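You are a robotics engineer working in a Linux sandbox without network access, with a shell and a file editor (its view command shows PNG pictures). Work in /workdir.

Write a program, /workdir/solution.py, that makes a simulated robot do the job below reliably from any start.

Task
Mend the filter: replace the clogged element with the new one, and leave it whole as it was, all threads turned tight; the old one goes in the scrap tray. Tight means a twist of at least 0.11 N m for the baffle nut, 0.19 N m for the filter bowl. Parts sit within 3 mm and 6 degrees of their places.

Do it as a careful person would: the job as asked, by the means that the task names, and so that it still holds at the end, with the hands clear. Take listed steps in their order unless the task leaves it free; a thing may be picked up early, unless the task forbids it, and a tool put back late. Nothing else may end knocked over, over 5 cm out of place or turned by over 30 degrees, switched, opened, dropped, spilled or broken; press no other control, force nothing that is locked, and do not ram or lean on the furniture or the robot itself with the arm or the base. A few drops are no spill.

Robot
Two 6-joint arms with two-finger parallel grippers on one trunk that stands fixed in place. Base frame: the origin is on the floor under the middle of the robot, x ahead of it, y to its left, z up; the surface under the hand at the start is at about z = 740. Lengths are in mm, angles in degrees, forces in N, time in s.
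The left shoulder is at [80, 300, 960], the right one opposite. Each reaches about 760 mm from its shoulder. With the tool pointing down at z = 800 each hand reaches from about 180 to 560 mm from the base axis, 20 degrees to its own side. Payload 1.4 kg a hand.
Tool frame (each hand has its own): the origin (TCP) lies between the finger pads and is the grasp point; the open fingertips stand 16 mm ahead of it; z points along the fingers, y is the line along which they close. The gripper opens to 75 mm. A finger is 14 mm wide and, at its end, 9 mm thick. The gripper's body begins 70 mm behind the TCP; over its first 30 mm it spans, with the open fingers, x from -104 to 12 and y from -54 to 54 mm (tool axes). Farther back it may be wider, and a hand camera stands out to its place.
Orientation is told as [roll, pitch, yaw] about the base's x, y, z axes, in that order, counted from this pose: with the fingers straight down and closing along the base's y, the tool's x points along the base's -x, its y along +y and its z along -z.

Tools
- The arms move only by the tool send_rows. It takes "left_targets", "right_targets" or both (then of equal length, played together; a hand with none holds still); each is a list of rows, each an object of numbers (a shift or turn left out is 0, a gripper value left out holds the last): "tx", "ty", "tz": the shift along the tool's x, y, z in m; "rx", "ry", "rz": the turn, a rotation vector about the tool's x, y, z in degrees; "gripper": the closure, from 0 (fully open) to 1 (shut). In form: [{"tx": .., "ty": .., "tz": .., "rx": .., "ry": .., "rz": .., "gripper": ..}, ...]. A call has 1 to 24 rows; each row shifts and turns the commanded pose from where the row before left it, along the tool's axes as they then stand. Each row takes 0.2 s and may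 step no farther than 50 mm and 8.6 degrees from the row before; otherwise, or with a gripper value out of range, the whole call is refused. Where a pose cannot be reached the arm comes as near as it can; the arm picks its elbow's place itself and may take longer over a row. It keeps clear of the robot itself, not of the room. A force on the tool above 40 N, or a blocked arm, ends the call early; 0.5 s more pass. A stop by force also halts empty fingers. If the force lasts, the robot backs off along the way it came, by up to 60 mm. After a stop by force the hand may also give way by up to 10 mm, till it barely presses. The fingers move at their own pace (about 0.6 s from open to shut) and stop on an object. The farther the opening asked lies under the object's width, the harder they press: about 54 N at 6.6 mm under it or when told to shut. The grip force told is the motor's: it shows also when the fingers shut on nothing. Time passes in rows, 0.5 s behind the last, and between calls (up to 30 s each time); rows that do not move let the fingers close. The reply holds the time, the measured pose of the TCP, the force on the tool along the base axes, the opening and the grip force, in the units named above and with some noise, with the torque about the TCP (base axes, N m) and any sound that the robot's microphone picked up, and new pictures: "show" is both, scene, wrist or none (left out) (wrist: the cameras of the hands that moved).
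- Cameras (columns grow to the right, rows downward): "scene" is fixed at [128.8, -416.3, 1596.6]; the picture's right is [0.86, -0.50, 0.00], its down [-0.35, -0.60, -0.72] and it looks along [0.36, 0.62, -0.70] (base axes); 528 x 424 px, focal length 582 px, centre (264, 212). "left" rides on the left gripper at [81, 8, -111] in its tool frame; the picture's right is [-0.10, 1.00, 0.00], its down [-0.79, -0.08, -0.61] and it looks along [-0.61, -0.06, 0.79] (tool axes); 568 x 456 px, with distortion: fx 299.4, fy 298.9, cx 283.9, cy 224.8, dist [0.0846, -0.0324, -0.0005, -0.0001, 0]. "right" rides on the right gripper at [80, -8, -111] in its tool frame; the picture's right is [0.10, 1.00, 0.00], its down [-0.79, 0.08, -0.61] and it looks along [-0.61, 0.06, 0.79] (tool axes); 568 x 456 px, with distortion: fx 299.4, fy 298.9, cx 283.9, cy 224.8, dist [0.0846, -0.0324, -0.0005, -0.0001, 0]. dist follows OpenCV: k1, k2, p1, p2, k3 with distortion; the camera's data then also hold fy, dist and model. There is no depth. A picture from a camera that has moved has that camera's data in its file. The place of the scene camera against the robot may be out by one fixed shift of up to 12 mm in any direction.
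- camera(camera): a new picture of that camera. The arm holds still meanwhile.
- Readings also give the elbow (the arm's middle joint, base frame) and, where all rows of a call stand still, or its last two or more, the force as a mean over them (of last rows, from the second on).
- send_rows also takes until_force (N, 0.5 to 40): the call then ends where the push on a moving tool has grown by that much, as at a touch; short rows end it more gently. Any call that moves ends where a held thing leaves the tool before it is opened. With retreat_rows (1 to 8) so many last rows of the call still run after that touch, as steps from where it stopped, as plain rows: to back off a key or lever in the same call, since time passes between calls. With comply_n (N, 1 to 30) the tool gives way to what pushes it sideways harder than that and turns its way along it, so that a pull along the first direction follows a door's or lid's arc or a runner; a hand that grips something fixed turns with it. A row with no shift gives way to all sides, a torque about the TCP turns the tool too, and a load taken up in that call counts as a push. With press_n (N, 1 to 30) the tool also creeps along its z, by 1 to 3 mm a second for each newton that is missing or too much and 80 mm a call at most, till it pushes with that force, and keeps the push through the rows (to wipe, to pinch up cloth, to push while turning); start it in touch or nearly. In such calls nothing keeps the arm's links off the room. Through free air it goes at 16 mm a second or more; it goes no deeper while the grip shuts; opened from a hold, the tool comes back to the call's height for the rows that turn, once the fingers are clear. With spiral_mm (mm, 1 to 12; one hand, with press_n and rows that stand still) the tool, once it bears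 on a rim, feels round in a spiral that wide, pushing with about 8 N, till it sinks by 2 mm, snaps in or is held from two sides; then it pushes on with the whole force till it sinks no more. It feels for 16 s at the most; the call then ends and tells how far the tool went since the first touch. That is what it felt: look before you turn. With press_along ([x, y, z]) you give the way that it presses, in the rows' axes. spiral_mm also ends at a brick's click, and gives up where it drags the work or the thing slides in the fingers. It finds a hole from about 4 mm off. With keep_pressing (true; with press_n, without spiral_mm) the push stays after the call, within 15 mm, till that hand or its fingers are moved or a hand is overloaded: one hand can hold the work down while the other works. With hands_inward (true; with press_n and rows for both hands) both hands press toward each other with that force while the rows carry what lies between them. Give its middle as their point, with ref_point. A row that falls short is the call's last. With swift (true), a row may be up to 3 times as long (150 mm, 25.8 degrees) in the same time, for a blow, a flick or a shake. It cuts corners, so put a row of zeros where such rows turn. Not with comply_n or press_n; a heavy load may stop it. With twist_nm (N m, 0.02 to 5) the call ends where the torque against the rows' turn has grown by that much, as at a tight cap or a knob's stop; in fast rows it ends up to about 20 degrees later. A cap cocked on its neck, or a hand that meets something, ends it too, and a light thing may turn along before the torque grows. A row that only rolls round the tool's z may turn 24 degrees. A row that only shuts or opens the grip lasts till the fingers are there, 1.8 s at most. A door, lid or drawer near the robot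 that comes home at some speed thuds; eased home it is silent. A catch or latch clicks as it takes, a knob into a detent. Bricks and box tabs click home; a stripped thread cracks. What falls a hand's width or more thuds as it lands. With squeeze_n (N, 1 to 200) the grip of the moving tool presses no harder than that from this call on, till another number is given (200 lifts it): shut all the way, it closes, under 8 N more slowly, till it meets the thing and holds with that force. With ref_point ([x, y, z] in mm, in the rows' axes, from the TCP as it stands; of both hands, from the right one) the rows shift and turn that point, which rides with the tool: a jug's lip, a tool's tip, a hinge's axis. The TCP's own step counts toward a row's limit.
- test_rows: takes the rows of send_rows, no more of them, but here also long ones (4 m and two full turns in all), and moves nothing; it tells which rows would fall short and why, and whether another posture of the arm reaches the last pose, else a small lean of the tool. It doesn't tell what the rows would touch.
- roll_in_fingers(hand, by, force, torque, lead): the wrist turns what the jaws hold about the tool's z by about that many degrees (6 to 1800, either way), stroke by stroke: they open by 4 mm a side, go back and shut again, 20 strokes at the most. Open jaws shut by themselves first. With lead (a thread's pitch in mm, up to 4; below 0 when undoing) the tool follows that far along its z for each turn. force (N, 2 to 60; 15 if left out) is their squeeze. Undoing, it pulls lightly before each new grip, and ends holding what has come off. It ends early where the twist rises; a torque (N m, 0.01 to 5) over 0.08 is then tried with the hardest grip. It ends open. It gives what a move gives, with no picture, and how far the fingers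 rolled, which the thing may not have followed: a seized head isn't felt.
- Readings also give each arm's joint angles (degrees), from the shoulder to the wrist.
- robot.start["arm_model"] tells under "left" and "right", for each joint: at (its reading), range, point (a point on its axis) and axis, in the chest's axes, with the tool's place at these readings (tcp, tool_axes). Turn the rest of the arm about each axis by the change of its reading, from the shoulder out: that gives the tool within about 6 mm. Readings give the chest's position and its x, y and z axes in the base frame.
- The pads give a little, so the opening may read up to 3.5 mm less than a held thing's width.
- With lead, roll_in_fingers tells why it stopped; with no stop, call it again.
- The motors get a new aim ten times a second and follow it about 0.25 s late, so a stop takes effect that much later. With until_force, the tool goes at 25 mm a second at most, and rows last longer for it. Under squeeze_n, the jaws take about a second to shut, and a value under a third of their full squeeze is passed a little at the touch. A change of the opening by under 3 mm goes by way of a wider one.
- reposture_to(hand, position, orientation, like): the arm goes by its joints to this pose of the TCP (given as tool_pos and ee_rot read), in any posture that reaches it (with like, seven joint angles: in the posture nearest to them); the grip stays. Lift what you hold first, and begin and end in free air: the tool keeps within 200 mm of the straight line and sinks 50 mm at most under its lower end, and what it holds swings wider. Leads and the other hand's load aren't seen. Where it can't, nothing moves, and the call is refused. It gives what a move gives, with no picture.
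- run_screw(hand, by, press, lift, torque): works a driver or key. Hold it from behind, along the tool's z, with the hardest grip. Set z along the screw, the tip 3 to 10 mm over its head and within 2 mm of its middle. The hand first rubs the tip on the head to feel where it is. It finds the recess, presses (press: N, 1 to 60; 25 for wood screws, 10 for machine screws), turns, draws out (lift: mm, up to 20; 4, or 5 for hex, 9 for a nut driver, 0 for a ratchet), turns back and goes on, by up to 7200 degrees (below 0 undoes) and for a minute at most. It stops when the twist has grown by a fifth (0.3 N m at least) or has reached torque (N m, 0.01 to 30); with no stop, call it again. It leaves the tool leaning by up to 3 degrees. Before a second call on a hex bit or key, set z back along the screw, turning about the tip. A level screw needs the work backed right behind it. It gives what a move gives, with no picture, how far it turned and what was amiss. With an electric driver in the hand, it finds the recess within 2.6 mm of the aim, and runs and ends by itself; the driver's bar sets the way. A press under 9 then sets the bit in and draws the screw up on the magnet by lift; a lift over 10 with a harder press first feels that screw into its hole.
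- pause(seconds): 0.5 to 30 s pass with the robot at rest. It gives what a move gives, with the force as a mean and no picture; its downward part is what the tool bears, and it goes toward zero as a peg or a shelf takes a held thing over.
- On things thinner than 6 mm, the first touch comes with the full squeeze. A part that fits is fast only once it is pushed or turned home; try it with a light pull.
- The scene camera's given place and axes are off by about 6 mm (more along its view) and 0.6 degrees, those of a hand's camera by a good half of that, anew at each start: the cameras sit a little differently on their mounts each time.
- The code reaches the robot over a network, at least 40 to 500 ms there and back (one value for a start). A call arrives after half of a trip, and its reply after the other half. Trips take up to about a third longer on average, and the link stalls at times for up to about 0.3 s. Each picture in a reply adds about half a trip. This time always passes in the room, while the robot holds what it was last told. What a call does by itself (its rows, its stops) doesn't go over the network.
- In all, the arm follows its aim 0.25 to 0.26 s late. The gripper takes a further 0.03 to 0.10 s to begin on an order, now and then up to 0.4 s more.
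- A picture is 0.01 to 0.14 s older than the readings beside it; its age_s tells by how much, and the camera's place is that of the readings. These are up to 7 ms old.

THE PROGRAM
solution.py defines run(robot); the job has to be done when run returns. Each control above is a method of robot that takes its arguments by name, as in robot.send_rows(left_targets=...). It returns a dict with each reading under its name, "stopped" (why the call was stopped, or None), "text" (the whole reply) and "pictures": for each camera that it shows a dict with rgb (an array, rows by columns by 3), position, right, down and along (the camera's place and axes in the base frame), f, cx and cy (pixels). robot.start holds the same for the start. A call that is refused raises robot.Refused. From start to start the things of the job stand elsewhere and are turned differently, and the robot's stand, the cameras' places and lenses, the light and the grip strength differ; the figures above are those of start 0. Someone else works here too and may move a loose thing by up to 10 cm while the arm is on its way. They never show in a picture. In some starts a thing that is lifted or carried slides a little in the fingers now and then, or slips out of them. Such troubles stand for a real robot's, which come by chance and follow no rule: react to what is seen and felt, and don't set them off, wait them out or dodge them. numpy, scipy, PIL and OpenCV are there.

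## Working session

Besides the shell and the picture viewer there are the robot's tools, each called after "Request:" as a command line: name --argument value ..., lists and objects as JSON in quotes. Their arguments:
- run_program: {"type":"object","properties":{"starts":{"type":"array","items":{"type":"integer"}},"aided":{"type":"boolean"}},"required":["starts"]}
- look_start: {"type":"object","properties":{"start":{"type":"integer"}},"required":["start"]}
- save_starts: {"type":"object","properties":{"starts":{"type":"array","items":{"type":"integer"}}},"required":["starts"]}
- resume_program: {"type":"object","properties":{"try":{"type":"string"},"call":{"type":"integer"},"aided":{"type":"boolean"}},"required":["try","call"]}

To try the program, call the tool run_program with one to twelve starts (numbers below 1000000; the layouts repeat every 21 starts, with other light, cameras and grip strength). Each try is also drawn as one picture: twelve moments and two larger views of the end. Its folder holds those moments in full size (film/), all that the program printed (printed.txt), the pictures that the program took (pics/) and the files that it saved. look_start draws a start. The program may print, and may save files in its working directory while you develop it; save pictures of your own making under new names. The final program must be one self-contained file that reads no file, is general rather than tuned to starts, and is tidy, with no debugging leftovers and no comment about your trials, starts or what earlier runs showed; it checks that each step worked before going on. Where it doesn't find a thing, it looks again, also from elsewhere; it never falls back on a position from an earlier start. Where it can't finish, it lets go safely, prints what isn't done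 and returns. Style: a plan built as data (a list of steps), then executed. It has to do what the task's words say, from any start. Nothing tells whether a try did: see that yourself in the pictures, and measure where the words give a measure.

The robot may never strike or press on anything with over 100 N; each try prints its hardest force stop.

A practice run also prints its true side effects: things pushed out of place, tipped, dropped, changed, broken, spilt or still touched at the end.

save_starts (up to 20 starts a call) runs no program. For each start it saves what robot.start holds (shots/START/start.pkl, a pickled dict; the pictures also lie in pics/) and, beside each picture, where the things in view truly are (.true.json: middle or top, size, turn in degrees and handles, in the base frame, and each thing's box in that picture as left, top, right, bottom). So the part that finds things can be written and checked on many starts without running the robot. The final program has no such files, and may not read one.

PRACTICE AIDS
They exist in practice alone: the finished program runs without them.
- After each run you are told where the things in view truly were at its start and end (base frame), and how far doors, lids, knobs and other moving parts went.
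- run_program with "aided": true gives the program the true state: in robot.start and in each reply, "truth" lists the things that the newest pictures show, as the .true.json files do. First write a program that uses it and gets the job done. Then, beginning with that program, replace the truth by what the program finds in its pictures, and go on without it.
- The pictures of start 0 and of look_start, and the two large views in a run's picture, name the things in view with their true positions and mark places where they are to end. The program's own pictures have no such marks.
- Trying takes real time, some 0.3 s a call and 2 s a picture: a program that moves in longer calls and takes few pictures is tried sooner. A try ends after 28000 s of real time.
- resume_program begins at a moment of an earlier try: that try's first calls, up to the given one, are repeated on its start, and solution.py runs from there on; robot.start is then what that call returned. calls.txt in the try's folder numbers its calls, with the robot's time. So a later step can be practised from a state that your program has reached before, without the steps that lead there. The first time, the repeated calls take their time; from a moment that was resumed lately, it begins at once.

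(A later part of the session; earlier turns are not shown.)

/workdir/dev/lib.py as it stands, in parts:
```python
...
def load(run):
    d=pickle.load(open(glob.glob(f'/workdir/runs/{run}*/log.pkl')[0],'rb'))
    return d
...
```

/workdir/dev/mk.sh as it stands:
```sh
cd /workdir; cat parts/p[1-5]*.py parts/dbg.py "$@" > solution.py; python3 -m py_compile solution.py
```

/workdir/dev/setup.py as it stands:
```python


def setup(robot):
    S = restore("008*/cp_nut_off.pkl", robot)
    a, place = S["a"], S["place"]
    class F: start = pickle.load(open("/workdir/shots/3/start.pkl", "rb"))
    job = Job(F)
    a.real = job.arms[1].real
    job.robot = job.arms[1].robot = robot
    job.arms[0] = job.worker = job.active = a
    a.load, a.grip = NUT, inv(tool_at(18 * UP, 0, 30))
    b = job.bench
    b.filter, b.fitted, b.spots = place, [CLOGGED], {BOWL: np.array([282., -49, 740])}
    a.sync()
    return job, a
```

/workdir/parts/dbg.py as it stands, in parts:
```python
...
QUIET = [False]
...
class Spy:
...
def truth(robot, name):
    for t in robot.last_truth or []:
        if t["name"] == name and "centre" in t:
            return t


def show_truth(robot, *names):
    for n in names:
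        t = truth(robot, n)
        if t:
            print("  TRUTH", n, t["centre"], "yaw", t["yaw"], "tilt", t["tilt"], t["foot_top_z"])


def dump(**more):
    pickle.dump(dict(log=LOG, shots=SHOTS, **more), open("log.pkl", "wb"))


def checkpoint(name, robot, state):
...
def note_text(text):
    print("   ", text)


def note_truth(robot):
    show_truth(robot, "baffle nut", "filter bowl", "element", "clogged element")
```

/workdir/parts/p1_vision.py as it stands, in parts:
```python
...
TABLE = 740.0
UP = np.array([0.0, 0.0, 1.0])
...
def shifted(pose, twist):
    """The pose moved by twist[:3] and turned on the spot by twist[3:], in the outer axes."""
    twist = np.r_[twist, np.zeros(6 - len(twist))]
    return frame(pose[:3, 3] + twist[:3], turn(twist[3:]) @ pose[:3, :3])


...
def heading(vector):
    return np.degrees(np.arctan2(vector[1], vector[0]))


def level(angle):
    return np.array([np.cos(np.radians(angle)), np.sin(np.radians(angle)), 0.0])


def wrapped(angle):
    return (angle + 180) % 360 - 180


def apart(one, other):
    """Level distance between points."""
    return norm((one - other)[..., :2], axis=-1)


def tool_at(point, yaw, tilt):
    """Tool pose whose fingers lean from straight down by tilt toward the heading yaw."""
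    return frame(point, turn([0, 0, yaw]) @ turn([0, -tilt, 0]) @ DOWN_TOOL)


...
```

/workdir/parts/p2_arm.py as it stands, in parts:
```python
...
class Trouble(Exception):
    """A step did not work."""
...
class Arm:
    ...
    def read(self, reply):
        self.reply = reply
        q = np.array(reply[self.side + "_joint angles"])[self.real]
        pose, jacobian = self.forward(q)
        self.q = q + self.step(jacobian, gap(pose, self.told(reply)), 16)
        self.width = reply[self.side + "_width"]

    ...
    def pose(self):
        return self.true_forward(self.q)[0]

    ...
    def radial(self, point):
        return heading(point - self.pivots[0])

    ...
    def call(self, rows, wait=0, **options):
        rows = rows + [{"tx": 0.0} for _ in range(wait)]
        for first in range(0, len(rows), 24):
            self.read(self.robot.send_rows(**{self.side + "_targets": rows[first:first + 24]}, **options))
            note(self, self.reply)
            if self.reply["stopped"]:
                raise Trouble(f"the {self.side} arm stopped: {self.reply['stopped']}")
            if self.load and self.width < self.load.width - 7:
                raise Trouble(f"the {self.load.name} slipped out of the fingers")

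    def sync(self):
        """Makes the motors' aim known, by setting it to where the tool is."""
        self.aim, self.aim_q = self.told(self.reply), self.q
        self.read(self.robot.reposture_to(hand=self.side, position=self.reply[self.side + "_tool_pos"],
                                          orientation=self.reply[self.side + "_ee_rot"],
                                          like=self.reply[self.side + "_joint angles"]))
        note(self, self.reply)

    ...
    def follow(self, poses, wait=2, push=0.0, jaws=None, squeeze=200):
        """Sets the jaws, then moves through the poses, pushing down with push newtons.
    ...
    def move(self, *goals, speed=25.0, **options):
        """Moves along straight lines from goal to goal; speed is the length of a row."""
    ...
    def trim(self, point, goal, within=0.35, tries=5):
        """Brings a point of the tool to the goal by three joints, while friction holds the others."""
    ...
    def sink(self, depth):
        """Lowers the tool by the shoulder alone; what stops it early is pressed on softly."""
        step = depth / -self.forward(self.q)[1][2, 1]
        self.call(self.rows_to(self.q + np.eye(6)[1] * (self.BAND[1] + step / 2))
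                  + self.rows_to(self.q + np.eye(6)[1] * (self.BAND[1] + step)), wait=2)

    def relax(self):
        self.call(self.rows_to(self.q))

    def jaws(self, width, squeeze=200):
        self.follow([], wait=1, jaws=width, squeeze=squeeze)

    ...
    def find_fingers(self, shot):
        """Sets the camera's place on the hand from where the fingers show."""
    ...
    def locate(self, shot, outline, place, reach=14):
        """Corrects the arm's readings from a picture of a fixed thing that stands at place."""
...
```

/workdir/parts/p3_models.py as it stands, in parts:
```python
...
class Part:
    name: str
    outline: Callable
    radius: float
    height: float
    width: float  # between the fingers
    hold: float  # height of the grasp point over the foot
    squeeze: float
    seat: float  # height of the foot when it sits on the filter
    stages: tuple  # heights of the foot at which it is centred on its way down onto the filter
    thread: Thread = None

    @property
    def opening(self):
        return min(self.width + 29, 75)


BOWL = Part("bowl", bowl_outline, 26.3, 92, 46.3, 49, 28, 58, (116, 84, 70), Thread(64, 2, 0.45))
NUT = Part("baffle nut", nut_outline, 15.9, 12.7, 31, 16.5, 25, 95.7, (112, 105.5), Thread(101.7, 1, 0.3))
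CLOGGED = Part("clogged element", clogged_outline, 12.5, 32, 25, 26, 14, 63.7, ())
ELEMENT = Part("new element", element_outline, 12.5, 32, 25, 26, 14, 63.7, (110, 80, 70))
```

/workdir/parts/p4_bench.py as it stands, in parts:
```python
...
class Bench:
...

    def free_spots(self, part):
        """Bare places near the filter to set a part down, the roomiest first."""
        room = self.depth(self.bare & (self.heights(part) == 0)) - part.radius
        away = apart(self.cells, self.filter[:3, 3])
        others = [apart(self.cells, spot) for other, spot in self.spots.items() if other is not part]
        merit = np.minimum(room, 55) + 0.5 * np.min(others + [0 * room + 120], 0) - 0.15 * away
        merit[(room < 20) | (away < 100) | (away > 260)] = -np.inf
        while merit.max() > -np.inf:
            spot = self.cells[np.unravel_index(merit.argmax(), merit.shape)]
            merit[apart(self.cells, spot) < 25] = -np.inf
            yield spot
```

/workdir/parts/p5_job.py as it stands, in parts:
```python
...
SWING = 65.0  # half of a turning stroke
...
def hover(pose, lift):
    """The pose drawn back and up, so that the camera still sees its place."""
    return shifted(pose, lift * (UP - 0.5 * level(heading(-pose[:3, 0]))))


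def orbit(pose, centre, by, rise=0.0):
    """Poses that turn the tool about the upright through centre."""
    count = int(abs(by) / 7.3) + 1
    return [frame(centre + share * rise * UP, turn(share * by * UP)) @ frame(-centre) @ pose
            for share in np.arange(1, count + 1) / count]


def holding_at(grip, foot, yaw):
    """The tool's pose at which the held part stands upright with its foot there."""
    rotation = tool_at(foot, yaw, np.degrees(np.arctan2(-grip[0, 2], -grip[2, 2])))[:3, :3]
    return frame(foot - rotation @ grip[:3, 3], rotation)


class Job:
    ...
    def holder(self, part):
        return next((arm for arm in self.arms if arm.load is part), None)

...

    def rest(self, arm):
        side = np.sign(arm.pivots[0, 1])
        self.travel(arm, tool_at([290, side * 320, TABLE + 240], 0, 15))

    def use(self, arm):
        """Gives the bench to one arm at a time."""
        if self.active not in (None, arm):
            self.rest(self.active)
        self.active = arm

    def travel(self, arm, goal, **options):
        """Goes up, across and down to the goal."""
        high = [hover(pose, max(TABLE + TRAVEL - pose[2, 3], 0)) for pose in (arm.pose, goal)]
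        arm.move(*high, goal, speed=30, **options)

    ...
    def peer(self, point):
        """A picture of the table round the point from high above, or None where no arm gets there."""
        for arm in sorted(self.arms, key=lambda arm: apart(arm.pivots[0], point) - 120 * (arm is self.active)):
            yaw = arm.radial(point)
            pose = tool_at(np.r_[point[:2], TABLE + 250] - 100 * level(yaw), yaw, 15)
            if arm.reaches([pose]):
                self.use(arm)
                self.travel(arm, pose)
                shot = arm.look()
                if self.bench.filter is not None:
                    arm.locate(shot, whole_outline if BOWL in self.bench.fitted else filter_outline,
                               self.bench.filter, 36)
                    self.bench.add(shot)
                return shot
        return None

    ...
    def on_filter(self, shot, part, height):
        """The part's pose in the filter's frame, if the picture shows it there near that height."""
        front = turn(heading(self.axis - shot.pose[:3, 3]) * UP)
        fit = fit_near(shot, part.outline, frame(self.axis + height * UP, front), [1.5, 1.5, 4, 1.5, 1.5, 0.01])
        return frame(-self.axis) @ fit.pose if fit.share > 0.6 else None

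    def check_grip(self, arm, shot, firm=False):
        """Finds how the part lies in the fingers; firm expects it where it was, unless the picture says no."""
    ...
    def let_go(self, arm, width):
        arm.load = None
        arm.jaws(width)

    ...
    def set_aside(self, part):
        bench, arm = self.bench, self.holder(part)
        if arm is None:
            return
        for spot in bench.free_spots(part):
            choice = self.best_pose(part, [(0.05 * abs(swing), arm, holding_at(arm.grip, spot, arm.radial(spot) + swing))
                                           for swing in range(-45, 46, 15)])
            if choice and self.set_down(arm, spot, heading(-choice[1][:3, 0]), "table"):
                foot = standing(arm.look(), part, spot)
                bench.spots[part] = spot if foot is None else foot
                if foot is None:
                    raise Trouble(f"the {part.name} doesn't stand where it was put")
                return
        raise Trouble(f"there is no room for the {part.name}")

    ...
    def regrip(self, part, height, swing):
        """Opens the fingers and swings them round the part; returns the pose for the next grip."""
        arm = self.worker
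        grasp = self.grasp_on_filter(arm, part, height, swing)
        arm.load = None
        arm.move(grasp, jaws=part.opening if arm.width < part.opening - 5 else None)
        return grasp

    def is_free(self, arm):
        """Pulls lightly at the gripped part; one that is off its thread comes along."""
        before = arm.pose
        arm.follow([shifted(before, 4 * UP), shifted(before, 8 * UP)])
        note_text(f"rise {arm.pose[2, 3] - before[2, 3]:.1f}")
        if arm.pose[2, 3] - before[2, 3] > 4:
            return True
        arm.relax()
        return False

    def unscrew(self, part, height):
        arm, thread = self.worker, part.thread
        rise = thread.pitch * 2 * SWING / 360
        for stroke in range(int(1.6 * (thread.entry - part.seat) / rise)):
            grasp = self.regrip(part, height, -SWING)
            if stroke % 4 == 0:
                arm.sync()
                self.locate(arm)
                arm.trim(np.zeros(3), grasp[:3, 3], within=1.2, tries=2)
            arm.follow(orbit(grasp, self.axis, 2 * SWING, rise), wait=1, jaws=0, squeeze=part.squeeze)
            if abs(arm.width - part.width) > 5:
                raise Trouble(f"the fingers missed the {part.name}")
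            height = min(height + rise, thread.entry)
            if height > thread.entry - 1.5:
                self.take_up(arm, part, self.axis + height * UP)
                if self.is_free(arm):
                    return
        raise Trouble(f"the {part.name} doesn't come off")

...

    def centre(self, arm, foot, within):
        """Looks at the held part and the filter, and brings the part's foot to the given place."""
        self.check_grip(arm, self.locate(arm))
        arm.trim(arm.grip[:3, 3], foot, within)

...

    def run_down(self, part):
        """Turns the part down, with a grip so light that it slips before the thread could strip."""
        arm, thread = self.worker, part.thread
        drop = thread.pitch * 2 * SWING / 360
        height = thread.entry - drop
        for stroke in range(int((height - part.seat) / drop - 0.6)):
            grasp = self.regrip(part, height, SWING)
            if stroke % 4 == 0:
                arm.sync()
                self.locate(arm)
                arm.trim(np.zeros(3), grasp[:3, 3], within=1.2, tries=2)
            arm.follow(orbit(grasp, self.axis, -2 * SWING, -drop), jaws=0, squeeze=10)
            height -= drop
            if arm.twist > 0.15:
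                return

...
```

```bash
cd /workdir && cat dev/setup.py > dev/e10.py && cat >> dev/e10.py <<'E'
def run(robot):
    robot = Spy(robot)
    rng = np.random.default_rng(1)
    try:
        job, a = setup(robot)
        C = job.axis; yaw = a.radial(C)
        QUIET[0] = True
        def look(t):
            job.check_grip(a, job.locate(a), True)
            p = a.pose @ a.grip
            T = truth(robot, "baffle nut")
            print(t, "est", p[:3, 3] - C, np.degrees(p[:2, 2]), "grip", a.grip[:3, 3], "F", a.reply["left_force"], "TRUTH", np.array(T["centre"]) - [437, -55, 746.3], T["tilt"], T["yaw"])
            return p[:3, 3] - C
        job.check_grip(a, job.locate(a))
        a.jaws(0, 25)
        for k in range(15):
            off = rng.normal(size=2) * 1.0
            mode = k % 3
            print("=======", k, mode, off)
            a.sync()
            a.move(holding_at(a.grip, C + 118 * UP, yaw), speed=8)
            look("high")
            goal = C + [*off, 106]
            a.move(holding_at(a.grip, goal + 2 * UP, yaw), speed=4)
            look("servo")
            a.trim(a.grip[:3, 3], goal, 0.5, 1)
            f = look("before")
            a.sink(f[2] - 101.7 + 1.5)
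            f = look("sunk")
            P = holding_at(a.grip, C + 101.7 * UP, yaw)
            for i in range(3):
                if norm(f[:2]) < 1.0 and f[2] < 102.6:
                    break
                if mode == 0:
                    u = -np.r_[f[:2], 0] / norm(f[:2])
                    a.follow([shifted(P, u * t) for t in (0, 1.5, 3, 4.5)], push=1.0)
                elif mode == 1:
                    a.follow([shifted(P, (5 - t / 200) * level(t)) for t in range(0, 900, 45)] + [P], push=1.0)
                else:
                    a.follow([shifted(P, (4 - t / 360) * level(t)) for t in range(0, 1320, 60)] + [P], push=0)
                f = look("felt")
            z = a.pose[2, 3]
            a.follow([shifted(a.pose, h * UP) for h in (4, 8, 11)])
            print("rise", a.pose[2, 3] - z)
            f = look("lifted")
            if f[2] < 105:
                a.relax()
                job.unscrew(NUT, 101.0)
                look("unscrewed")
                a.move(holding_at(a.grip, C + 118 * UP, heading(-a.pose[:3, 0])), speed=8)
    finally:
        dump()
E
sh dev/mk.sh dev/e10.py
```

```text
(no output)
```

Request:
resume_program --try "runs/008_start3" --call 167 --aided true

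```text
start 3: the program crashed; ended at 561 s after 109 calls; force stops 0; side effects: none; picture: runs/016_start3/film.png
truly, at the start (base frame, mm): element middle [283.0, -1.0, 756.0], turned -79.0 degrees; baffle nut middle [437.0, -55.0, 842.0], turned -135.0 degrees; filter bowl middle [437.0, -55.0, 844.0], turned -135.0 degrees; scrap tray top [600.0, 65.0, 744.0], turned -135.0 degrees; leaflet middle [600.0, -344.0, 873.0], turned -143.0 degrees; scrap tray middle [600.0, 65.0, 757.0], turned -135.0 degrees
truly, at the end (base frame, mm): element middle [283.0, -1.0, 756.0], turned -79.0 degrees; baffle nut middle [411.0, -10.0, 756.0], turned 45.0 degrees; filter bowl middle [282.0, -48.0, 786.0], turned -132.0 degrees; clogged element middle [437.0, -55.0, 820.0], turned -135.0 degrees; scrap tray top [600.0, 65.0, 744.0], turned -135.0 degrees; leaflet middle [600.0, -344.0, 873.0], turned -143.0 degrees; scrap tray middle [600.0, 65.0, 757.0], turned -135.0 degrees; light sensor middle [115.0, -595.0, 761.0], turned -135.0 degrees
=0.80
lifted est [  0.78  -0.38 108.93] [ 0.67 -0.38] grip [ 7.3  -0.03 15.33] F [1.2, -0.7, 0.1] TRUTH [  1.   -1.  108.7] 0 -27.0
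======= 6 0 [-0.74 -0.16]
  fit#37 locate x=[ 0.53  0.36  0.22 -0.02 -0.04  0.05] share=0.96 n=65 merit=0.89
  fit#37 near x=[ 0.07 -0.01 -0.    0.01  0.16 -0.  ] share=0.97 n=34 merit=0.96
high est [ -0.43   0.63 114.31] [ 0.51 -0.25] grip [ 7.24 -0.03 15.37] F [0.8, -1.4, -0.1] TRUTH [ -1.    0.  113.7] 0 -27.0
  fit#38 locate x=[ 0.22  0.22  0.82  0.02 -0.1   0.01] share=0.94 n=66 merit=0.88
  fit#38 near x=[-0.04  0.01 -0.02 -0.   -0.07 -0.  ] share=0.77 n=27 merit=0.75
servo est [ -1.51   1.35 106.89] [ 0.31 -0.04] grip [ 7.29 -0.03 15.36] F [1.2, -0.8, -0.2] TRUTH [ -2.    1.  106.7] 0 -27.0
  fit#39 locate x=[-0.43 -0.43  0.3   0.   -0.02 -0.01] share=0.94 n=66 merit=0.86
  fit#39 near x=[-0.02 -0.    0.    0.   -0.05 -0.  ] share=0.77 n=27 merit=0.75
before est [ -1.66   0.39 105.45] [0.4  0.17] grip [ 7.3  -0.03 15.35] F [-1.7, 0.9, 0.3] TRUTH [ -2.    0.  105.7] 0 -27.0
  fit#40 locate x=[-0.27 -0.5   0.39 -0.07 -0.02 -0.05] share=0.93 n=67 merit=0.87
  fit#40 near x=[-0.03  0.02  0.02 -0.01 -0.04 -0.  ] share=0.69 n=24 merit=0.67
sunk est [ -2.09   0.7  103.11] [0.57 0.03] grip [ 7.32 -0.   15.32] F [-1.1, 0.9, 2.1] TRUTH [ -2.    0.  102.7] 0 -27.0
  fit#41 locate x=[-1.07 -1.13  0.09 -0.05  0.03 -0.18] share=0.94 n=68 merit=0.86
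  fit#41 near x=[ 0.14 -0.03  0.14  0.    0.04  0.  ] share=0.71 n=25 merit=0.69
felt est [ -0.12   0.48 102.22] [ 0.74 -0.46] grip [ 7.13 -0.03 15.27] F [-5.1, 3.7, 1.7] TRUTH [  0.    0.  101.7] 0 -26.0
rise 4.476512247336814
  fit#42 locate x=[ 0.18  0.71 -1.85  0.14  0.11  0.04] share=0.94 n=68 merit=0.86
  fit#42 near x=[ 0.03 -0.03  0.01  0.   -0.01  0.  ] share=0.74 n=26 merit=0.72
lifted est [ -1.94   2.2  104.85] [ 1.27 -1.1 ] grip [ 7.1  -0.06 15.27] F [-0.2, -0.9, -1.3] TRUTH [ -2.    2.  104.7] 1 -26.0
  fit#43 locate x=[ 1.2  -0.15  1.24 -0.57 -0.7   0.01] share=0.90 n=44 merit=0.83
Traceback (most recent call last):
  File "solution.py", line 1401, in run
    job.unscrew(NUT, 101.0)
    ~~~~~~~~~~~^^^^^^^^^^^^
  File "solution.py", line 1101, in unscrew
    raise Trouble(f"the fingers missed the {part.name}")
<run_path>.Trouble: the fingers missed the baffle nut
```

```bash
cd /workdir; grep -v "fit#" runs/016*/printed.txt | cut -c1-220
```

```text
  168 t=433.8 l p=[433.54 -53.96 884.11] lead=[-0.08 -0.41  0.67 -0.6  -0.02  0.07] F=[1.0, -0.7, 0.3] T=[0.01, -0.04, 0.01] w=31.0 g=16.1  
======= 0 0 [0.35 0.82]
high est [ -0.79   0.87 117.95] [ 0.13 -0.5 ] grip [ 9.92  0.03 15.22] F [1.1, 0.4, 0.5] TRUTH [ -1.    0.  117.7] 1 -158.0
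servo est [ -1.69   1.83 106.93] [ 0.26 -0.64] grip [ 9.93  0.04 15.21] F [-0.2, -0.7, 1.0] TRUTH [ -2.    1.  106.7] 1 -158.0
before est [  0.46   0.83 106.54] [-0.15 -0.55] grip [ 9.92  0.04 15.22] F [-2.2, 0.3, -0.7] TRUTH [  0.    0.  106.7] 1 -158.0
sunk est [ -0.05   0.17 103.13] [ 0.06 -0.49] grip [ 9.95  0.04 15.11] F [-0.9, -0.3, 0.8] TRUTH [  0.    0.  102.7] 1 -158.0
felt est [  0.07   0.31 102.05] [ 0.45 -0.78] grip [10.09  0.04 15.28] F [-2.7, 3.2, 3.1] TRUTH [  0.    0.  101.7] 0 -157.0
rise 4.644231536502048
lifted est [ -1.7    2.01 104.9 ] [ 0.96 -1.24] grip [10.08  0.04 15.3 ] F [-0.3, 0.9, -1.3] TRUTH [ -2.    1.  104.7] 1 -157.0
    rise 7.9
unscrewed est [  1.48   0.96 108.73] [-0.2   0.19] grip [ 5.29  0.15 14.38] F [-1.0, 1.4, -0.2] TRUTH [  0.    0.  110.7] 1 -24.0
======= 1 1 [ 0.33 -1.3 ]
high est [ -5.45   0.29 113.76] [ 1.19 -0.56] grip [ 5.32  0.01 14.41] F [2.2, -1.8, 0.4] TRUTH [ -6.    0.  113.7] 2 -90.0
servo est [ -1.33  -1.1  108.37] [ 0.55 -0.24] grip [ 5.34 -0.01 14.4 ] F [0.4, -0.7, 1.0] TRUTH [ -2.   -1.  108.7] 1 -90.0
before est [  1.68  -2.15 107.89] [-0.04 -0.17] grip [ 5.33 -0.03 14.4 ] F [-0.9, 0.7, 1.0] TRUTH [  1.   -2.  107.7] 0 -89.0
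sunk est [  0.63  -0.29 101.67] [ 0.37 -0.58] grip [ 5.56 -0.05 14.25] F [-1.1, 0.8, 2.3] TRUTH [  0.    0.  101.7] 0 -89.0
rise 4.7966154706130055
lifted est [ -0.95   1.11 104.82] [ 0.7  -0.92] grip [ 5.68 -0.04 14.12] F [0.3, 0.0, -1.6] TRUTH [ -1.    1.  104.7] 1 -90.0
    rise 10.0
unscrewed est [  1.46   0.22 109.93] [-0.7   0.14] grip [ 7.03  0.04 15.03] F [-0.3, 1.1, -1.1] TRUTH [  0.    0.  111.7] 1 40.0
======= 2 2 [0.91 0.45]
high est [ -4.41   0.5  113.57] [ 1.09 -0.47] grip [ 7.08 -0.02 15.07] F [1.9, -2.9, -0.3] TRUTH [ -4.    0.  113.7] 1 -25.0
servo est [ -0.46   0.66 108.72] [ 0.59 -0.14] grip [ 7.05 -0.05 15.09] F [-0.1, -1.3, 0.2] TRUTH [ -1.    0.  108.7] 1 -25.0
before est [  2.3   -0.64 108.73] [0.1  0.07] grip [ 7.06 -0.05 15.1 ] F [-0.8, 0.6, 1.1] TRUTH [  2.   -1.  108.7] 1 -25.0
sunk est [  0.24   0.24 102.05] [ 0.73 -0.32] grip [ 7.23 -0.04 15.06] F [-2.0, 0.2, 2.1] TRUTH [  0.    0.  101.7] 0 -25.0
rise 5.12645853936192
lifted est [ -1.46   1.76 105.61] [ 1.1  -0.85] grip [ 7.29 -0.03 14.95] F [-0.1, -0.1, -0.5] TRUTH [ -1.    1.  105.7] 1 -25.0
======= 3 0 [-0.54  0.58]
high est [ -0.94   1.3  112.91] [ 0.59 -0.3 ] grip [ 7.28 -0.03 14.92] F [2.9, -2.6, -0.2] TRUTH [ -1.    1.  112.7] 0 -25.0
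servo est [ -1.4    1.74 107.73] [ 0.48 -0.17] grip [ 7.28 -0.03 14.91] F [1.7, -1.9, -0.7] TRUTH [ -2.    1.  107.7] 0 -25.0
before est [ -1.25   0.91 105.67] [ 0.54 -0.05] grip [ 7.34 -0.02 14.89] F [-1.2, 1.5, -0.7] TRUTH [ -2.    1.  105.7] 0 -25.0
sunk est [ -1.77   1.37 103.11] [ 0.66 -0.17] grip [ 7.39 -0.02 14.85] F [-0.9, 0.9, 2.8] TRUTH [ -2.    1.  102.7] 0 -25.0
felt est [ -0.02   0.37 102.14] [ 0.68 -0.4 ] grip [ 7.39 -0.04 14.84] F [-4.1, 2.9, 2.4] TRUTH [  0.    0.  101.7] 0 -27.0
rise 8.48334069592795
lifted est [  0.48  -0.12 108.58] [ 0.98 -0.72] grip [ 7.26 -0.04 14.88] F [1.0, 0.2, -1.0] TRUTH [  0.   -1.  108.7] 0 -27.0
======= 4 1 [0.36 0.29]
high est [ -1.15   1.57 113.92] [ 0.67 -0.36] grip [ 7.29 -0.04 14.91] F [2.8, -2.0, -0.2] TRUTH [ -1.    1.  113.7] 0 -27.0
servo est [ -1.11   1.57 106.82] [ 0.33 -0.05] grip [ 7.29 -0.03 14.91] F [-0.5, -0.3, 0.8] TRUTH [ -1.    1.  106.7] 1 -27.0
before est [ -0.42   0.9  104.63] [0.24 0.02] grip [ 7.32 -0.03 14.9 ] F [-0.8, 0.0, 0.5] TRUTH [  0.    0.  104.7] 1 -27.0
sunk est [  0.13   0.22 101.94] [ 0.33 -0.01] grip [ 7.38 -0.03 15.07] F [-0.9, 0.0, 1.5] TRUTH [  0.    0.  101.7] 0 -27.0
rise 5.04550665363513
lifted est [ -1.94   2.1  105.37] [ 0.87 -0.6 ] grip [ 7.33 -0.05 15.15] F [0.1, -0.4, -1.5] TRUTH [ -2.    2.  105.7] 1 -27.0
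======= 5 2 [0.03 0.55]
high est [ -1.03   1.26 112.35] [ 0.62 -0.34] grip [ 7.21 -0.04 15.22] F [0.2, 0.4, -1.3] TRUTH [ -1.    1.  112.7] 0 -27.0
servo est [ -0.62   0.88 108.37] [ 0.39 -0.09] grip [ 7.21 -0.03 15.24] F [1.2, -1.0, 0.3] TRUTH [ -1.    1.  108.7] 0 -27.0
before est [  0.12   0.54 106.89] [ 0.32 -0.13] grip [ 7.21 -0.03 15.25] F [-2.1, 1.1, 0.1] TRUTH [  0.    0.  106.7] 0 -27.0
sunk est [  0.17   0.23 101.99] [ 0.43 -0.16] grip [ 7.37 -0.03 15.29] F [-0.1, 1.8, 1.7] TRUTH [  0.    0.  101.7] 0 -27.0
rise 8.574780001298109
lifted est [  0.78  -0.38 108.93] [ 0.67 -0.38] grip [ 7.3  -0.03 15.33] F [1.2, -0.7, 0.1] TRUTH [  1.   -1.  108.7] 0 -27.0
======= 6 0 [-0.74 -0.16]
high est [ -0.43   0.63 114.31] [ 0.51 -0.25] grip [ 7.24 -0.03 15.37] F [0.8, -1.4, -0.1] TRUTH [ -1.    0.  113.7] 0 -27.0
servo est [ -1.51   1.35 106.89] [ 0.31 -0.04] grip [ 7.29 -0.03 15.36] F [1.2, -0.8, -0.2] TRUTH [ -2.    1.  106.7] 0 -27.0
before est [ -1.66   0.39 105.45] [0.4  0.17] grip [ 7.3  -0.03 15.35] F [-1.7, 0.9, 0.3] TRUTH [ -2.    0.  105.7] 0 -27.0
sunk est [ -2.09   0.7  103.11] [0.57 0.03] grip [ 7.32 -0.   15.32] F [-1.1, 0.9, 2.1] TRUTH [ -2.    0.  102.7] 0 -27.0
felt est [ -0.12   0.48 102.22] [ 0.74 -0.46] grip [ 7.13 -0.03 15.27] F [-5.1, 3.7, 1.7] TRUTH [  0.    0.  101.7] 0 -26.0
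rise 4.476512247336814
lifted est [ -1.94   2.2  104.85] [ 1.27 -1.1 ] grip [ 7.1  -0.06 15.27] F [-0.2, -0.9, -1.3] TRUTH [ -2.    2.  104.7] 1 -26.0
Traceback (most recent call last):
  File "solution.py", line 1401, in run
    job.unscrew(NUT, 101.0)
    ~~~~~~~~~~~^^^^^^^^^^^^
  File "solution.py", line 1101, in unscrew
    raise Trouble(f"the fingers missed the {part.name}")
<run_path>.Trouble: the fingers missed the baffle nut
```

```bash
cd /workdir && python3 - <<'E'
s=open('parts/p5_job.py').read()
a=s.index("    def is_free(self, arm):"); b=s.index("    def unscrew(")
s=s[:a]+'''    def is_free(self, arm):
        """Pulls lightly at the gripped part; one that is off its thread comes along."""
        before = arm.pose
        for lift in (8, 16):
            arm.follow([shifted(before, (lift - 4) * UP), shifted(before, lift * UP)])
            note_text(f"rise {arm.pose[2, 3] - before[2, 3]:.1f}")
            if arm.pose[2, 3] - before[2, 3] > 3.5 + lift / 4:
                return True
        arm.follow([before], wait=1)
        return False

'''+s[b:]
a=s.index("    def centre(self, arm, foot, within):"); b=s.index("    def run_down(")
s=s[:a]+'''    def foot_of(self, arm):
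        """Looks at the held part and the filter; tells where the part's foot is from the filter's origin."""
        self.check_grip(arm, self.locate(arm), firm=True)
        note_text(f"foot {(arm.pose @ arm.grip)[:3, 3] - self.axis}")
        note_truth(self.robot)
        return (arm.pose @ arm.grip)[:3, 3] - self.axis

    def feel_in(self, arm, yaw):
        """Sinks the held part, and slides it toward the axis under a light push till it has dropped in."""
        part = arm.load
        rest = part.thread.entry if part.thread else part.seat
        arm.sink(self.foot_of(arm)[2] - rest + 1.5)
        for _ in range(5):
            foot = self.foot_of(arm)
            off = foot * [1, 1, 0]
            if norm(off) < part.play and foot[2] < rest + 0.9:
                return True
            if norm(off) > 5:
                break
            beyond = -off * min(2.2, 4.5 / norm(off))
            arm.follow([holding_at(arm.grip, self.axis + max(rest, foot[2] - 3) * UP + beyond * share, yaw)
                        for share in np.linspace(0, 1, 4)], push=1.0)
        return False

    def put_on(self, part):
        """Lowers the held part onto the filter till it rests there, centred."""
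        arm = self.holder(part)
        if part in self.bench.fitted:
            return
        radial = arm.radial(self.axis)
        yaw = radial + (10 if part.thread else np.clip(wrapped(heading(self.bench.filter[:3, 0]) - radial), -25, 25))
        self.travel(arm, hover(holding_at(arm.grip, self.axis + 125 * UP, yaw), 30))
        arm.sync()
        self.check_grip(arm, self.locate(arm, 30))
        arm.move(holding_at(arm.grip, self.axis + 126 * UP, yaw), speed=12)
        self.check_grip(arm, self.locate(arm))
        for stages in [part.stages] + [part.stages[-1:]] * 3:
            for height in stages:
                arm.move(holding_at(arm.grip, self.axis + (height + 2) * UP, yaw), speed=5)
                for _ in range(3):
                    foot = self.foot_of(arm)
                    if norm(foot[:2]) < 1.3:
                        break
                    arm.trim(arm.grip[:3, 3], self.axis + min(foot[2], height + 2) * UP, tries=1)
            if self.feel_in(arm, yaw) and (not part.thread or self.start_thread(arm, yaw)):
                self.bench.fitted.append(part)
                return
            arm.move(shifted(arm.pose, 6 * UP), speed=4)
        raise Trouble(f"the {part.name} doesn't go into its place")

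    def start_thread(self, arm, yaw):
        """Turns the seated part under a light push; tells whether its thread has taken."""
        start = holding_at(arm.grip, self.axis + arm.load.thread.entry * UP, yaw)
        arm.follow(orbit(start, self.axis, arm.radial(self.axis) - SWING - yaw), push=2.0)
        self.foot_of(arm)
        if self.is_free(arm):
            arm.move(holding_at(arm.grip, self.axis + (arm.load.stages[-1] + 6) * UP, heading(-arm.pose[:3, 0])))
            arm.move(holding_at(arm.grip, self.axis + (arm.load.stages[-1] + 6) * UP, yaw))
            return False
        return True

    def leave_seated(self, part):
        """Lets go of a part on the filter and sees that it sits in its place."""
        arm = self.active
        arm.relax()
        self.let_go(arm, part.opening)
        if part.thread:
            self.regrip(part, part.seat + 1, 0)
        arm.move(hover(arm.pose, 14), speed=8)
        pose = self.on_filter(self.locate(arm), part, part.seat)
        note_text(f"seated {None if pose is None else pose[:3, 3]}")
        note_truth(self.robot)
        if pose is None or norm(pose[:2, 3]) > 2.5 or abs(pose[2, 3] - part.seat) > 2:
            raise Trouble(f"the {part.name} doesn't sit in its place")

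'''+s[b:]
s=s.replace("        height = thread.entry - drop\n","        height = thread.entry - drop / 2\n")
open('parts/p5_job.py','w').write(s)
s=open('parts/p3_models.py').read()
s=s.replace("    stages: tuple  #","    play: float  # how far off the axis it may look when it is seated\n    stages: tuple  #")
s=s.replace("58, (116, 84, 70)","58, 1.2, (116, 84, 70)").replace("95.7, (112, 105.5)","95.7, 1.0, (112, 105)").replace("63.7, ())","63.7, 2.0, ())").replace("63.7, (110, 80, 70)","63.7, 2.0, (110, 80, 70)")
open('parts/p3_models.py','w').write(s)
s=open('parts/dbg.py').read()
s=s.replace('show_truth(robot, "baffle nut", "filter bowl", "element", "clogged element")','''print("  TRUTH", *[f"{t['name']} {t['centre']} y{t['yaw']} t{t['tilt']} {t['foot_top_z']} |" for t in robot.last_truth or [] if "centre" in t and t["name"] in ("baffle nut", "filter bowl", "element", "clogged element") and t["centre"][2] > 795])''')
open('parts/dbg.py','w').write(s)
E
cat dev/setup.py > dev/e11.py; cat >> dev/e11.py <<'E'
STEPS = [("map_bench",), ("set_aside", NUT), ("take_off", CLOGGED), ("scrap", CLOGGED), ("fetch", ELEMENT), ("put_on", ELEMENT), ("leave_seated", ELEMENT),
         ("fetch", NUT), ("put_on", NUT), ("run_down", NUT), ("tighten", NUT), ("leave_seated", NUT),
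         ("fetch", BOWL), ("put_on", BOWL), ("run_down", BOWL), ("tighten", BOWL), ("leave_seated", BOWL)]


def go(robot, job, first):
    for i, (name, *args) in enumerate(STEPS):
        if i >= first:
            checkpoint(f"{i}", robot, job)
            print("=====", i, name, [x.name for x in args])
            getattr(job, name)(*args)
    job.rest(job.active)


def run(robot):
    robot = Spy(robot)
    try:
        job, a = setup(robot)
        a.jaws(0, 25)
        r = job.arms[1]
        r.sync(); r.move(shifted(r.pose, [-30, 0, 70])); job.rest(r); r.find_fingers(r.look())
        go(robot, job, 0)
    finally:
        dump()
E
sh dev/mk.sh dev/e11.py
```

```text
(no output)
```

Request:
resume_program --try "runs/008_start3" --call 167 --aided true

```text
start 3: the program crashed; ended at 482 s after 24 calls; force stops 0; side effects: none; picture: runs/017_start3/film.png
truly, at the start (base frame, mm): element middle [283.0, -1.0, 756.0], turned -79.0 degrees; baffle nut middle [437.0, -55.0, 842.0], turned -135.0 degrees; filter bowl middle [437.0, -55.0, 844.0], turned -135.0 degrees; scrap tray top [600.0, 65.0, 744.0], turned -135.0 degrees; leaflet middle [600.0, -344.0, 873.0], turned -143.0 degrees; scrap tray middle [600.0, 65.0, 757.0], turned -135.0 degrees
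truly, at the end (base frame, mm): element middle [283.0, -1.0, 756.0], turned -79.0 degrees; baffle nut middle [313.0, 79.0, 746.0], turned -119.0 degrees; filter bowl middle [282.0, -48.0, 786.0], turned -132.0 degrees; clogged element middle [437.0, -55.0, 820.0], turned -135.0 degrees; scrap tray top [600.0, 65.0, 744.0], turned -135.0 degrees; leaflet middle [600.0, -344.0, 873.0], turned -143.0 degrees; scrap tray middle [600.0, 65.0, 757.0], turned -135.0 degrees
2, 0.03, 0.01] w=74.8 g=0.1  
  fit#3 locate x=[-4.67 -3.92 -4.32  0.18  0.33 -1.69] share=1.00 n=78 merit=0.94
    tray? (606.25, 68.74998474121094) (134.3502655029297, 109.6015396118164) 45.0 526
  fit#3 near x=[ 0.55  0.   -0.11  0.21 -0.29  0.  ] share=0.89 n=55 merit=0.79
CHECKPOINT 1 call 180
===== 1 set_aside ['baffle nut']
    best_pose left merit -22.8 at [ 350. -155.  758.] yaw -12 tilt 30
  181 t=459.0 l p=[273.54 -24.17 931.39] lead=[  6.48  25.55 -24.87  -0.96   3.61   2.49] F=[-0.6, 2.3, -0.9] T=[0.03, 0.02, -0.02] w=30.9 g=25.2  ['left hand out of reach, approached as far as the arm can: row 14 (row 14: the arm would meet the other arm; short by 26.0 mm and 1.0 degrees)']
  fit#4 near x=[-1.07  0.03 -0.11  0.21 -0.16  0.  ] share=0.97 n=33 merit=0.93
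  183 t=463.2 l p=[308.7  -31.45 867.9 ] lead=[  6.94  26.35 -30.12   1.99   3.65   2.42] F=[-1.0, 2.0, 0.5] T=[0.0, 0.04, -0.02] w=30.9 g=25.3  
  fit#5 near x=[-0.    0.1   0.04  0.15 -0.21  0.  ] share=0.94 n=33 merit=0.91
  185 t=467.1 l p=[327.5  -30.85 815.3 ] lead=[  7.01  27.55 -35.62   6.67   3.65   2.65] F=[-1.2, 1.9, 0.1] T=[0.0, 0.04, -0.01] w=30.9 g=25.6  
  186 t=472.8 l p=[319.29  15.48 826.47] lead=[ 10.23  37.37 -45.66   5.64   4.94   4.18] F=[-1.5, 1.6, 0.3] T=[0.0, 0.01, -0.02] w=30.9 g=25.3  
  187 t=476.7 l p=[331.17 -31.4  803.45] lead=[  7.2   27.67 -36.58   7.48   3.93   2.63] F=[-0.9, 2.3, -0.2] T=[0.01, 0.04, 0.01] w=30.9 g=25.1  
  188 t=477.9 l p=[319.8   73.88 859.21] lead=[  9.94  22.87 -18.98  -2.44   2.79   4.25] F=[0.7, -0.5, 0.3] T=[-0.09, -0.04, 0.03] w=30.9 g=24.9  
  189 t=479.1 l p=[315.16  78.18 857.12] lead=[ 10.14  22.99 -19.36  -3.33   3.4    5.02] F=[0.4, -0.5, -0.5] T=[-0.01, -0.05, 0.01] w=59.8 g=0.0  
  190 t=481.8 l p=[256.96 189.32 997.79] lead=[ 17.68  17.51  -2.23 -15.16   6.4   13.26] F=[-0.2, 0.6, -1.0] T=[0.0, -0.01, -0.05] w=59.8 g=0.0  
Traceback (most recent call last):
  File "solution.py", line 1379, in run
    go(robot, job, 0)
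    ~~^^^^^^^^^^^^^^^
  File "solution.py", line 1368, in go
    getattr(job, name)(*args)
    ~~~~~~~~~~~~~~~~~~^^^^^^^
  File "solution.py", line 1034, in set_aside
    raise Trouble(f"the {part.name} doesn't stand where it was put")
<run_path>.Trouble: the baffle nut doesn't stand where it was put
```

```bash
cd /workdir; cat runs/017*/printed.txt | cut -c1-200 | tail -n 150
```

```text
  168 t=433.8 l p=[433.25 -53.69 883.53] lead=[-0.08 -0.42  0.58 -0.59 -0.02  0.07] F=[1.2, -0.9, 0.4] T=[0.02, -0.03, 0.01] w=31.0 g=16.1  
  169 t=434.8 l p=[433.05 -53.89 883.45] lead=[-0.14 -0.43  0.58 -0.59 -0.14  0.05] F=[0.3, -1.6, 0.1] T=[0.01, 0.01, -0.01] w=30.9 g=25.7  
  170 t=435.6 r p=[ 397.51 -304.04  884.33] lead=[ 0.04 -0.02  0.01 -0.08  0.09  0.02] F=[-1.0, 0.0, 0.2] T=[0.01, 0.01, -0.03] w=74.8 g=0.1  
  171 t=437.5 r p=[ 367.5  -304.08  954.98] lead=[-0.04 -1.04 -0.94  0.74 -0.1  -0.03] F=[0.4, 0.3, -1.6] T=[-0.02, -0.04, 0.04] w=74.8 g=0.1  
  172 t=439.5 r p=[ 289.11 -320.04  982.38] lead=[-0.22 -0.44  0.83 -0.91 -0.56 -0.45] F=[1.6, -0.2, 0.9] T=[0.01, 0.05, -0.02] w=74.8 g=0.1  
  fit#0 fingers x=[ 0.37 -3.32  6.81  0.27  0.07 -0.12] share=0.94 n=73 merit=0.88
CHECKPOINT 0 call 173
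===== 0 map_bench []
  174 t=442.6 l p=[425.86 122.86 986.88] lead=[-0.08 -0.74 -0.98  1.03  0.17 -0.53] F=[0.8, -0.6, -0.4] T=[0.04, 0.0, 0.02] w=30.9 g=25.7  
  fit#1 locate x=[ 0.34 -0.96  2.41 -1.06 -0.18 -0.17] share=0.99 n=107 merit=0.94
    tray? (598.7500610351562, 66.24996948242188) (134.35028076171875, 102.53048706054688) 45.0 290
  176 t=446.5 l p=[313.87  62.75 990.11] lead=[ 0.12 -0.96  0.89 -0.9   0.53  0.55] F=[0.7, -0.8, 1.2] T=[0.02, 0.05, -0.01] w=30.9 g=25.3  
  fit#2 locate x=[ 0.88  2.2   0.04  0.32 -0.16  0.2 ] share=0.63 n=68 merit=0.61
    tray? (598.7500610351562, 61.25) (134.35028076171875, 102.53048706054688) 45.0 506
  fit#2 near x=[-0.38  0.24  1.66 -0.57  0.12 -0.  ] share=0.94 n=58 merit=0.79
  178 t=450.7 l p=[289.24 320.07 981.69] lead=[-0.06 -0.38  0.61 -0.66 -0.38 -0.59] F=[1.1, 0.0, 1.2] T=[0.0, 0.03, 0.0] w=30.9 g=25.5  
  179 t=453.1 r p=[ 219.69 -189.88  986.97] lead=[ 0.09  0.27 -0.85  0.5   0.34  0.36] F=[0.0, -0.6, -0.2] T=[0.02, 0.03, 0.01] w=74.8 g=0.1  
  fit#3 locate x=[-4.67 -3.92 -4.32  0.18  0.33 -1.69] share=1.00 n=78 merit=0.94
    tray? (606.25, 68.74998474121094) (134.3502655029297, 109.6015396118164) 45.0 526
  fit#3 near x=[ 0.55  0.   -0.11  0.21 -0.29  0.  ] share=0.89 n=55 merit=0.79
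CHECKPOINT 1 call 180
===== 1 set_aside ['baffle nut']
    best_pose left merit -22.8 at [ 350. -155.  758.] yaw -12 tilt 30
  181 t=459.0 l p=[273.54 -24.17 931.39] lead=[  6.48  25.55 -24.87  -0.96   3.61   2.49] F=[-0.6, 2.3, -0.9] T=[0.03, 0.02, -0.02] w=30.9 g=25.2  ['left hand out of reach, approached as far as the ar
  fit#4 near x=[-1.07  0.03 -0.11  0.21 -0.16  0.  ] share=0.97 n=33 merit=0.93
  183 t=463.2 l p=[308.7  -31.45 867.9 ] lead=[  6.94  26.35 -30.12   1.99   3.65   2.42] F=[-1.0, 2.0, 0.5] T=[0.0, 0.04, -0.02] w=30.9 g=25.3  
  fit#5 near x=[-0.    0.1   0.04  0.15 -0.21  0.  ] share=0.94 n=33 merit=0.91
  185 t=467.1 l p=[327.5  -30.85 815.3 ] lead=[  7.01  27.55 -35.62   6.67   3.65   2.65] F=[-1.2, 1.9, 0.1] T=[0.0, 0.04, -0.01] w=30.9 g=25.6  
  186 t=472.8 l p=[319.29  15.48 826.47] lead=[ 10.23  37.37 -45.66   5.64   4.94   4.18] F=[-1.5, 1.6, 0.3] T=[0.0, 0.01, -0.02] w=30.9 g=25.3  
  187 t=476.7 l p=[331.17 -31.4  803.45] lead=[  7.2   27.67 -36.58   7.48   3.93   2.63] F=[-0.9, 2.3, -0.2] T=[0.01, 0.04, 0.01] w=30.9 g=25.1  
  188 t=477.9 l p=[319.8   73.88 859.21] lead=[  9.94  22.87 -18.98  -2.44   2.79   4.25] F=[0.7, -0.5, 0.3] T=[-0.09, -0.04, 0.03] w=30.9 g=24.9  
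  189 t=479.1 l p=[315.16  78.18 857.12] lead=[ 10.14  22.99 -19.36  -3.33   3.4    5.02] F=[0.4, -0.5, -0.5] T=[-0.01, -0.05, 0.01] w=59.8 g=0.0  
  190 t=481.8 l p=[256.96 189.32 997.79] lead=[ 17.68  17.51  -2.23 -15.16   6.4   13.26] F=[-0.2, 0.6, -1.0] T=[0.0, -0.01, -0.05] w=59.8 g=0.0  
Traceback (most recent call last):
  File "solution.py", line 1379, in run
    go(robot, job, 0)
    ~~^^^^^^^^^^^^^^^
  File "solution.py", line 1368, in go
    getattr(job, name)(*args)
    ~~~~~~~~~~~~~~~~~~^^^^^^^
  File "solution.py", line 1034, in set_aside
    raise Trouble(f"the {part.name} doesn't stand where it was put")
<run_path>.Trouble: the baffle nut doesn't stand where it was put
```

```bash
cd /workdir && python3 - <<'E'
s=open('parts/p5_job.py').read()
s=s.replace('''    def rest(self, arm):
        side = np.sign(arm.pivots[0, 1])
        self.travel(arm, tool_at([290, side * 320, TABLE + 240], 0, 15))

    def use(self, arm):
        """Gives the bench to one arm at a time."""
        if self.active not in (None, arm):
            self.rest(self.active)
        self.active = arm

    def travel(self, arm, goal, **options):
        """Goes up, across and down to the goal."""
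''','''    def rest(self, arm):
        self.travel(arm, tool_at([290, np.sign(arm.pivots[0, 1]) * 320, TABLE + 240], 0, 15))
        self.active = None

    def travel(self, arm, goal, **options):
        """Goes up, across and down to the goal; the other arm makes room first."""
        if self.active not in (None, arm):
            self.rest(self.active)
        self.active = arm
''')
import re
s=s.replace("                self.use(arm)\n","").replace("        self.use(arm)\n","")
s=s.replace("bench.free_spots(part)","bench.free_spots(part, arm.pivots[0])")
open('parts/p5_job.py','w').write(s)
s=open('parts/p4_bench.py').read()
s=s.replace('''    def free_spots(self, part):
        """Bare places near the filter to set a part down, the roomiest first."""''','''    def free_spots(self, part, shoulder):
        """Bare places to set a part down, first those that are roomy and near both the filter and the shoulder."""''')
s=s.replace('''- 0.15 * away
        merit[(room < 20) | (away < 100) | (away > 260)] = -np.inf''','''
        merit -= 0.15 * away + 0.2 * np.abs(apart(self.cells, shoulder) - 400)
        merit[(room < 20) | (away < 100 + 0.75 * part.height) | (away > 300)] = -np.inf''').replace("120], 0) \n","120], 0)\n")
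open('parts/p4_bench.py','w').write(s)
s=open('parts/p2_arm.py').read()
s=s.replace('''            if self.load and self.width <''','''            if "out of reach" in self.reply["text"]:
                raise Trouble(f"the {self.side} arm fell short")
            if self.load and self.width <''')
open('parts/p2_arm.py','w').write(s)
E
sh dev/mk.sh dev/e11.py
```

```text
(no output)
```

Request:
resume_program --try "runs/008_start3" --call 167 --aided true

```text
start 3: the program crashed; ended at 482 s after 30 calls; force stops 0; side effects: none; picture: runs/018_start3/film.png
truly, at the start (base frame, mm): element middle [283.0, -1.0, 756.0], turned -79.0 degrees; baffle nut middle [437.0, -55.0, 842.0], turned -135.0 degrees; filter bowl middle [437.0, -55.0, 844.0], turned -135.0 degrees; scrap tray top [600.0, 65.0, 744.0], turned -135.0 degrees; leaflet middle [600.0, -344.0, 873.0], turned -143.0 degrees; scrap tray middle [600.0, 65.0, 757.0], turned -135.0 degrees
truly, at the end (base frame, mm): element middle [283.0, -1.0, 756.0], turned -79.0 degrees; baffle nut middle [386.0, 53.0, 746.0], turned -152.0 degrees; filter bowl middle [282.0, -48.0, 786.0], turned -132.0 degrees; clogged element middle [437.0, -55.0, 820.0], turned -135.0 degrees; scrap tray top [600.0, 65.0, 744.0], turned -135.0 degrees; scrap tray middle [600.0, 65.0, 757.0], turned -135.0 degrees; leaflet middle [600.0, -344.0, 873.0], turned -143.0 degrees
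0.96
  185 t=466.9 l p=[362.97  69.34 813.91] lead=[-0.16  0.83 -1.03 -1.14 -0.27 -0.76] F=[-2.1, 0.6, 0.2] T=[0.0, 0.03, 0.01] w=30.9 g=25.9  
  fit#5 near x=[-0.18  0.02  0.11  0.01  0.13 -0.  ] share=1.00 n=34 merit=0.98
  187 t=469.2 l p=[384.34  53.09 762.56] lead=[ 0.08  0.96 -1.2  -0.66  0.57 -0.67] F=[-1.2, 0.5, 1.6] T=[0.02, 0.03, 0.02] w=30.9 g=25.7  
  188 t=470.9 l p=[385.46  52.99 758.99] lead=[-0.2   2.65 -1.11 -3.07  0.05 -0.17] F=[-6.4, 4.8, 10.9] T=[-0.04, 0.02, -0.05] w=30.9 g=25.5  
  189 t=471.7 l p=[385.35  52.58 759.72] lead=[-0.05  0.12  0.02 -0.1   0.02  0.02] F=[-1.6, 1.0, 5.5] T=[-0.03, 0.01, -0.02] w=30.9 g=25.2  
  190 t=472.9 l p=[385.16  52.33 760.  ] lead=[-0.08  0.17  0.   -0.12  0.06  0.01] F=[-0.8, -0.3, -0.1] T=[0.02, 0.01, 0.01] w=59.5 g=0.1  
  191 t=475.2 l p=[354.34  75.8  841.39] lead=[ 0.04 -0.98  0.67  1.12  0.04  0.07] F=[0.6, -0.4, 0.2] T=[-0.05, -0.01, 0.0] w=59.5 g=0.0  
  fit#6 near x=[-5.79  2.68  2.55 -0.   -0.06 -0.  ] share=1.00 n=48 merit=0.98
CHECKPOINT 2 call 192
===== 2 take_off ['clogged element']
  193 t=478.7 l p=[409.61 -28.35 901.83] lead=[ 0.33  1.   -1.03 -0.54 -0.19 -0.45] F=[-1.2, 1.4, 0.1] T=[-0.03, 0.05, 0.02] w=53.7 g=0.1  
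  194 t=479.6 l p=[409.9  -28.02 901.97] lead=[ 0.05  0.02  0.   -0.01 -0.02 -0.02] F=[0.3, 1.3, 0.4] T=[0.0, 0.0, -0.03] w=53.7 g=0.2  
  fit#7 locate x=[-0.16  1.47 -1.93  0.46  0.09  0.04] share=0.96 n=75 merit=0.92
  fit#7 near x=[-0.24  0.29  0.79  0.39 -1.25 -0.  ] share=0.64 n=28 merit=0.54
  196 t=481.9 l p=[423.29 -42.44 857.27] lead=[ 0.28  1.28 -1.45 -0.74 -0.32 -0.16] F=[-1.8, 2.6, 0.6] T=[0.0, 0.02, 0.01] w=53.7 g=0.1  
  fit#8 locate x=[ 0.7   0.56 -0.12  0.13 -0.02  0.18] share=0.96 n=77 merit=0.87
  fit#8 near x=[-0.23  0.25 -0.8   0.74 -0.54  0.  ] share=0.52 n=23 merit=0.44
Traceback (most recent call last):
  File "solution.py", line 1376, in run
    go(robot, job, 0)
    ~~^^^^^^^^^^^^^^^
  File "solution.py", line 1365, in go
    getattr(job, name)(*args)
    ~~~~~~~~~~~~~~~~~~^^^^^^^
  File "solution.py", line 1113, in take_off
    height = self.reach_for(part)
  File "solution.py", line 1064, in reach_for
    raise Trouble(f"the {part.name} doesn't show on the filter")
<run_path>.Trouble: the clogged element doesn't show on the filter
```

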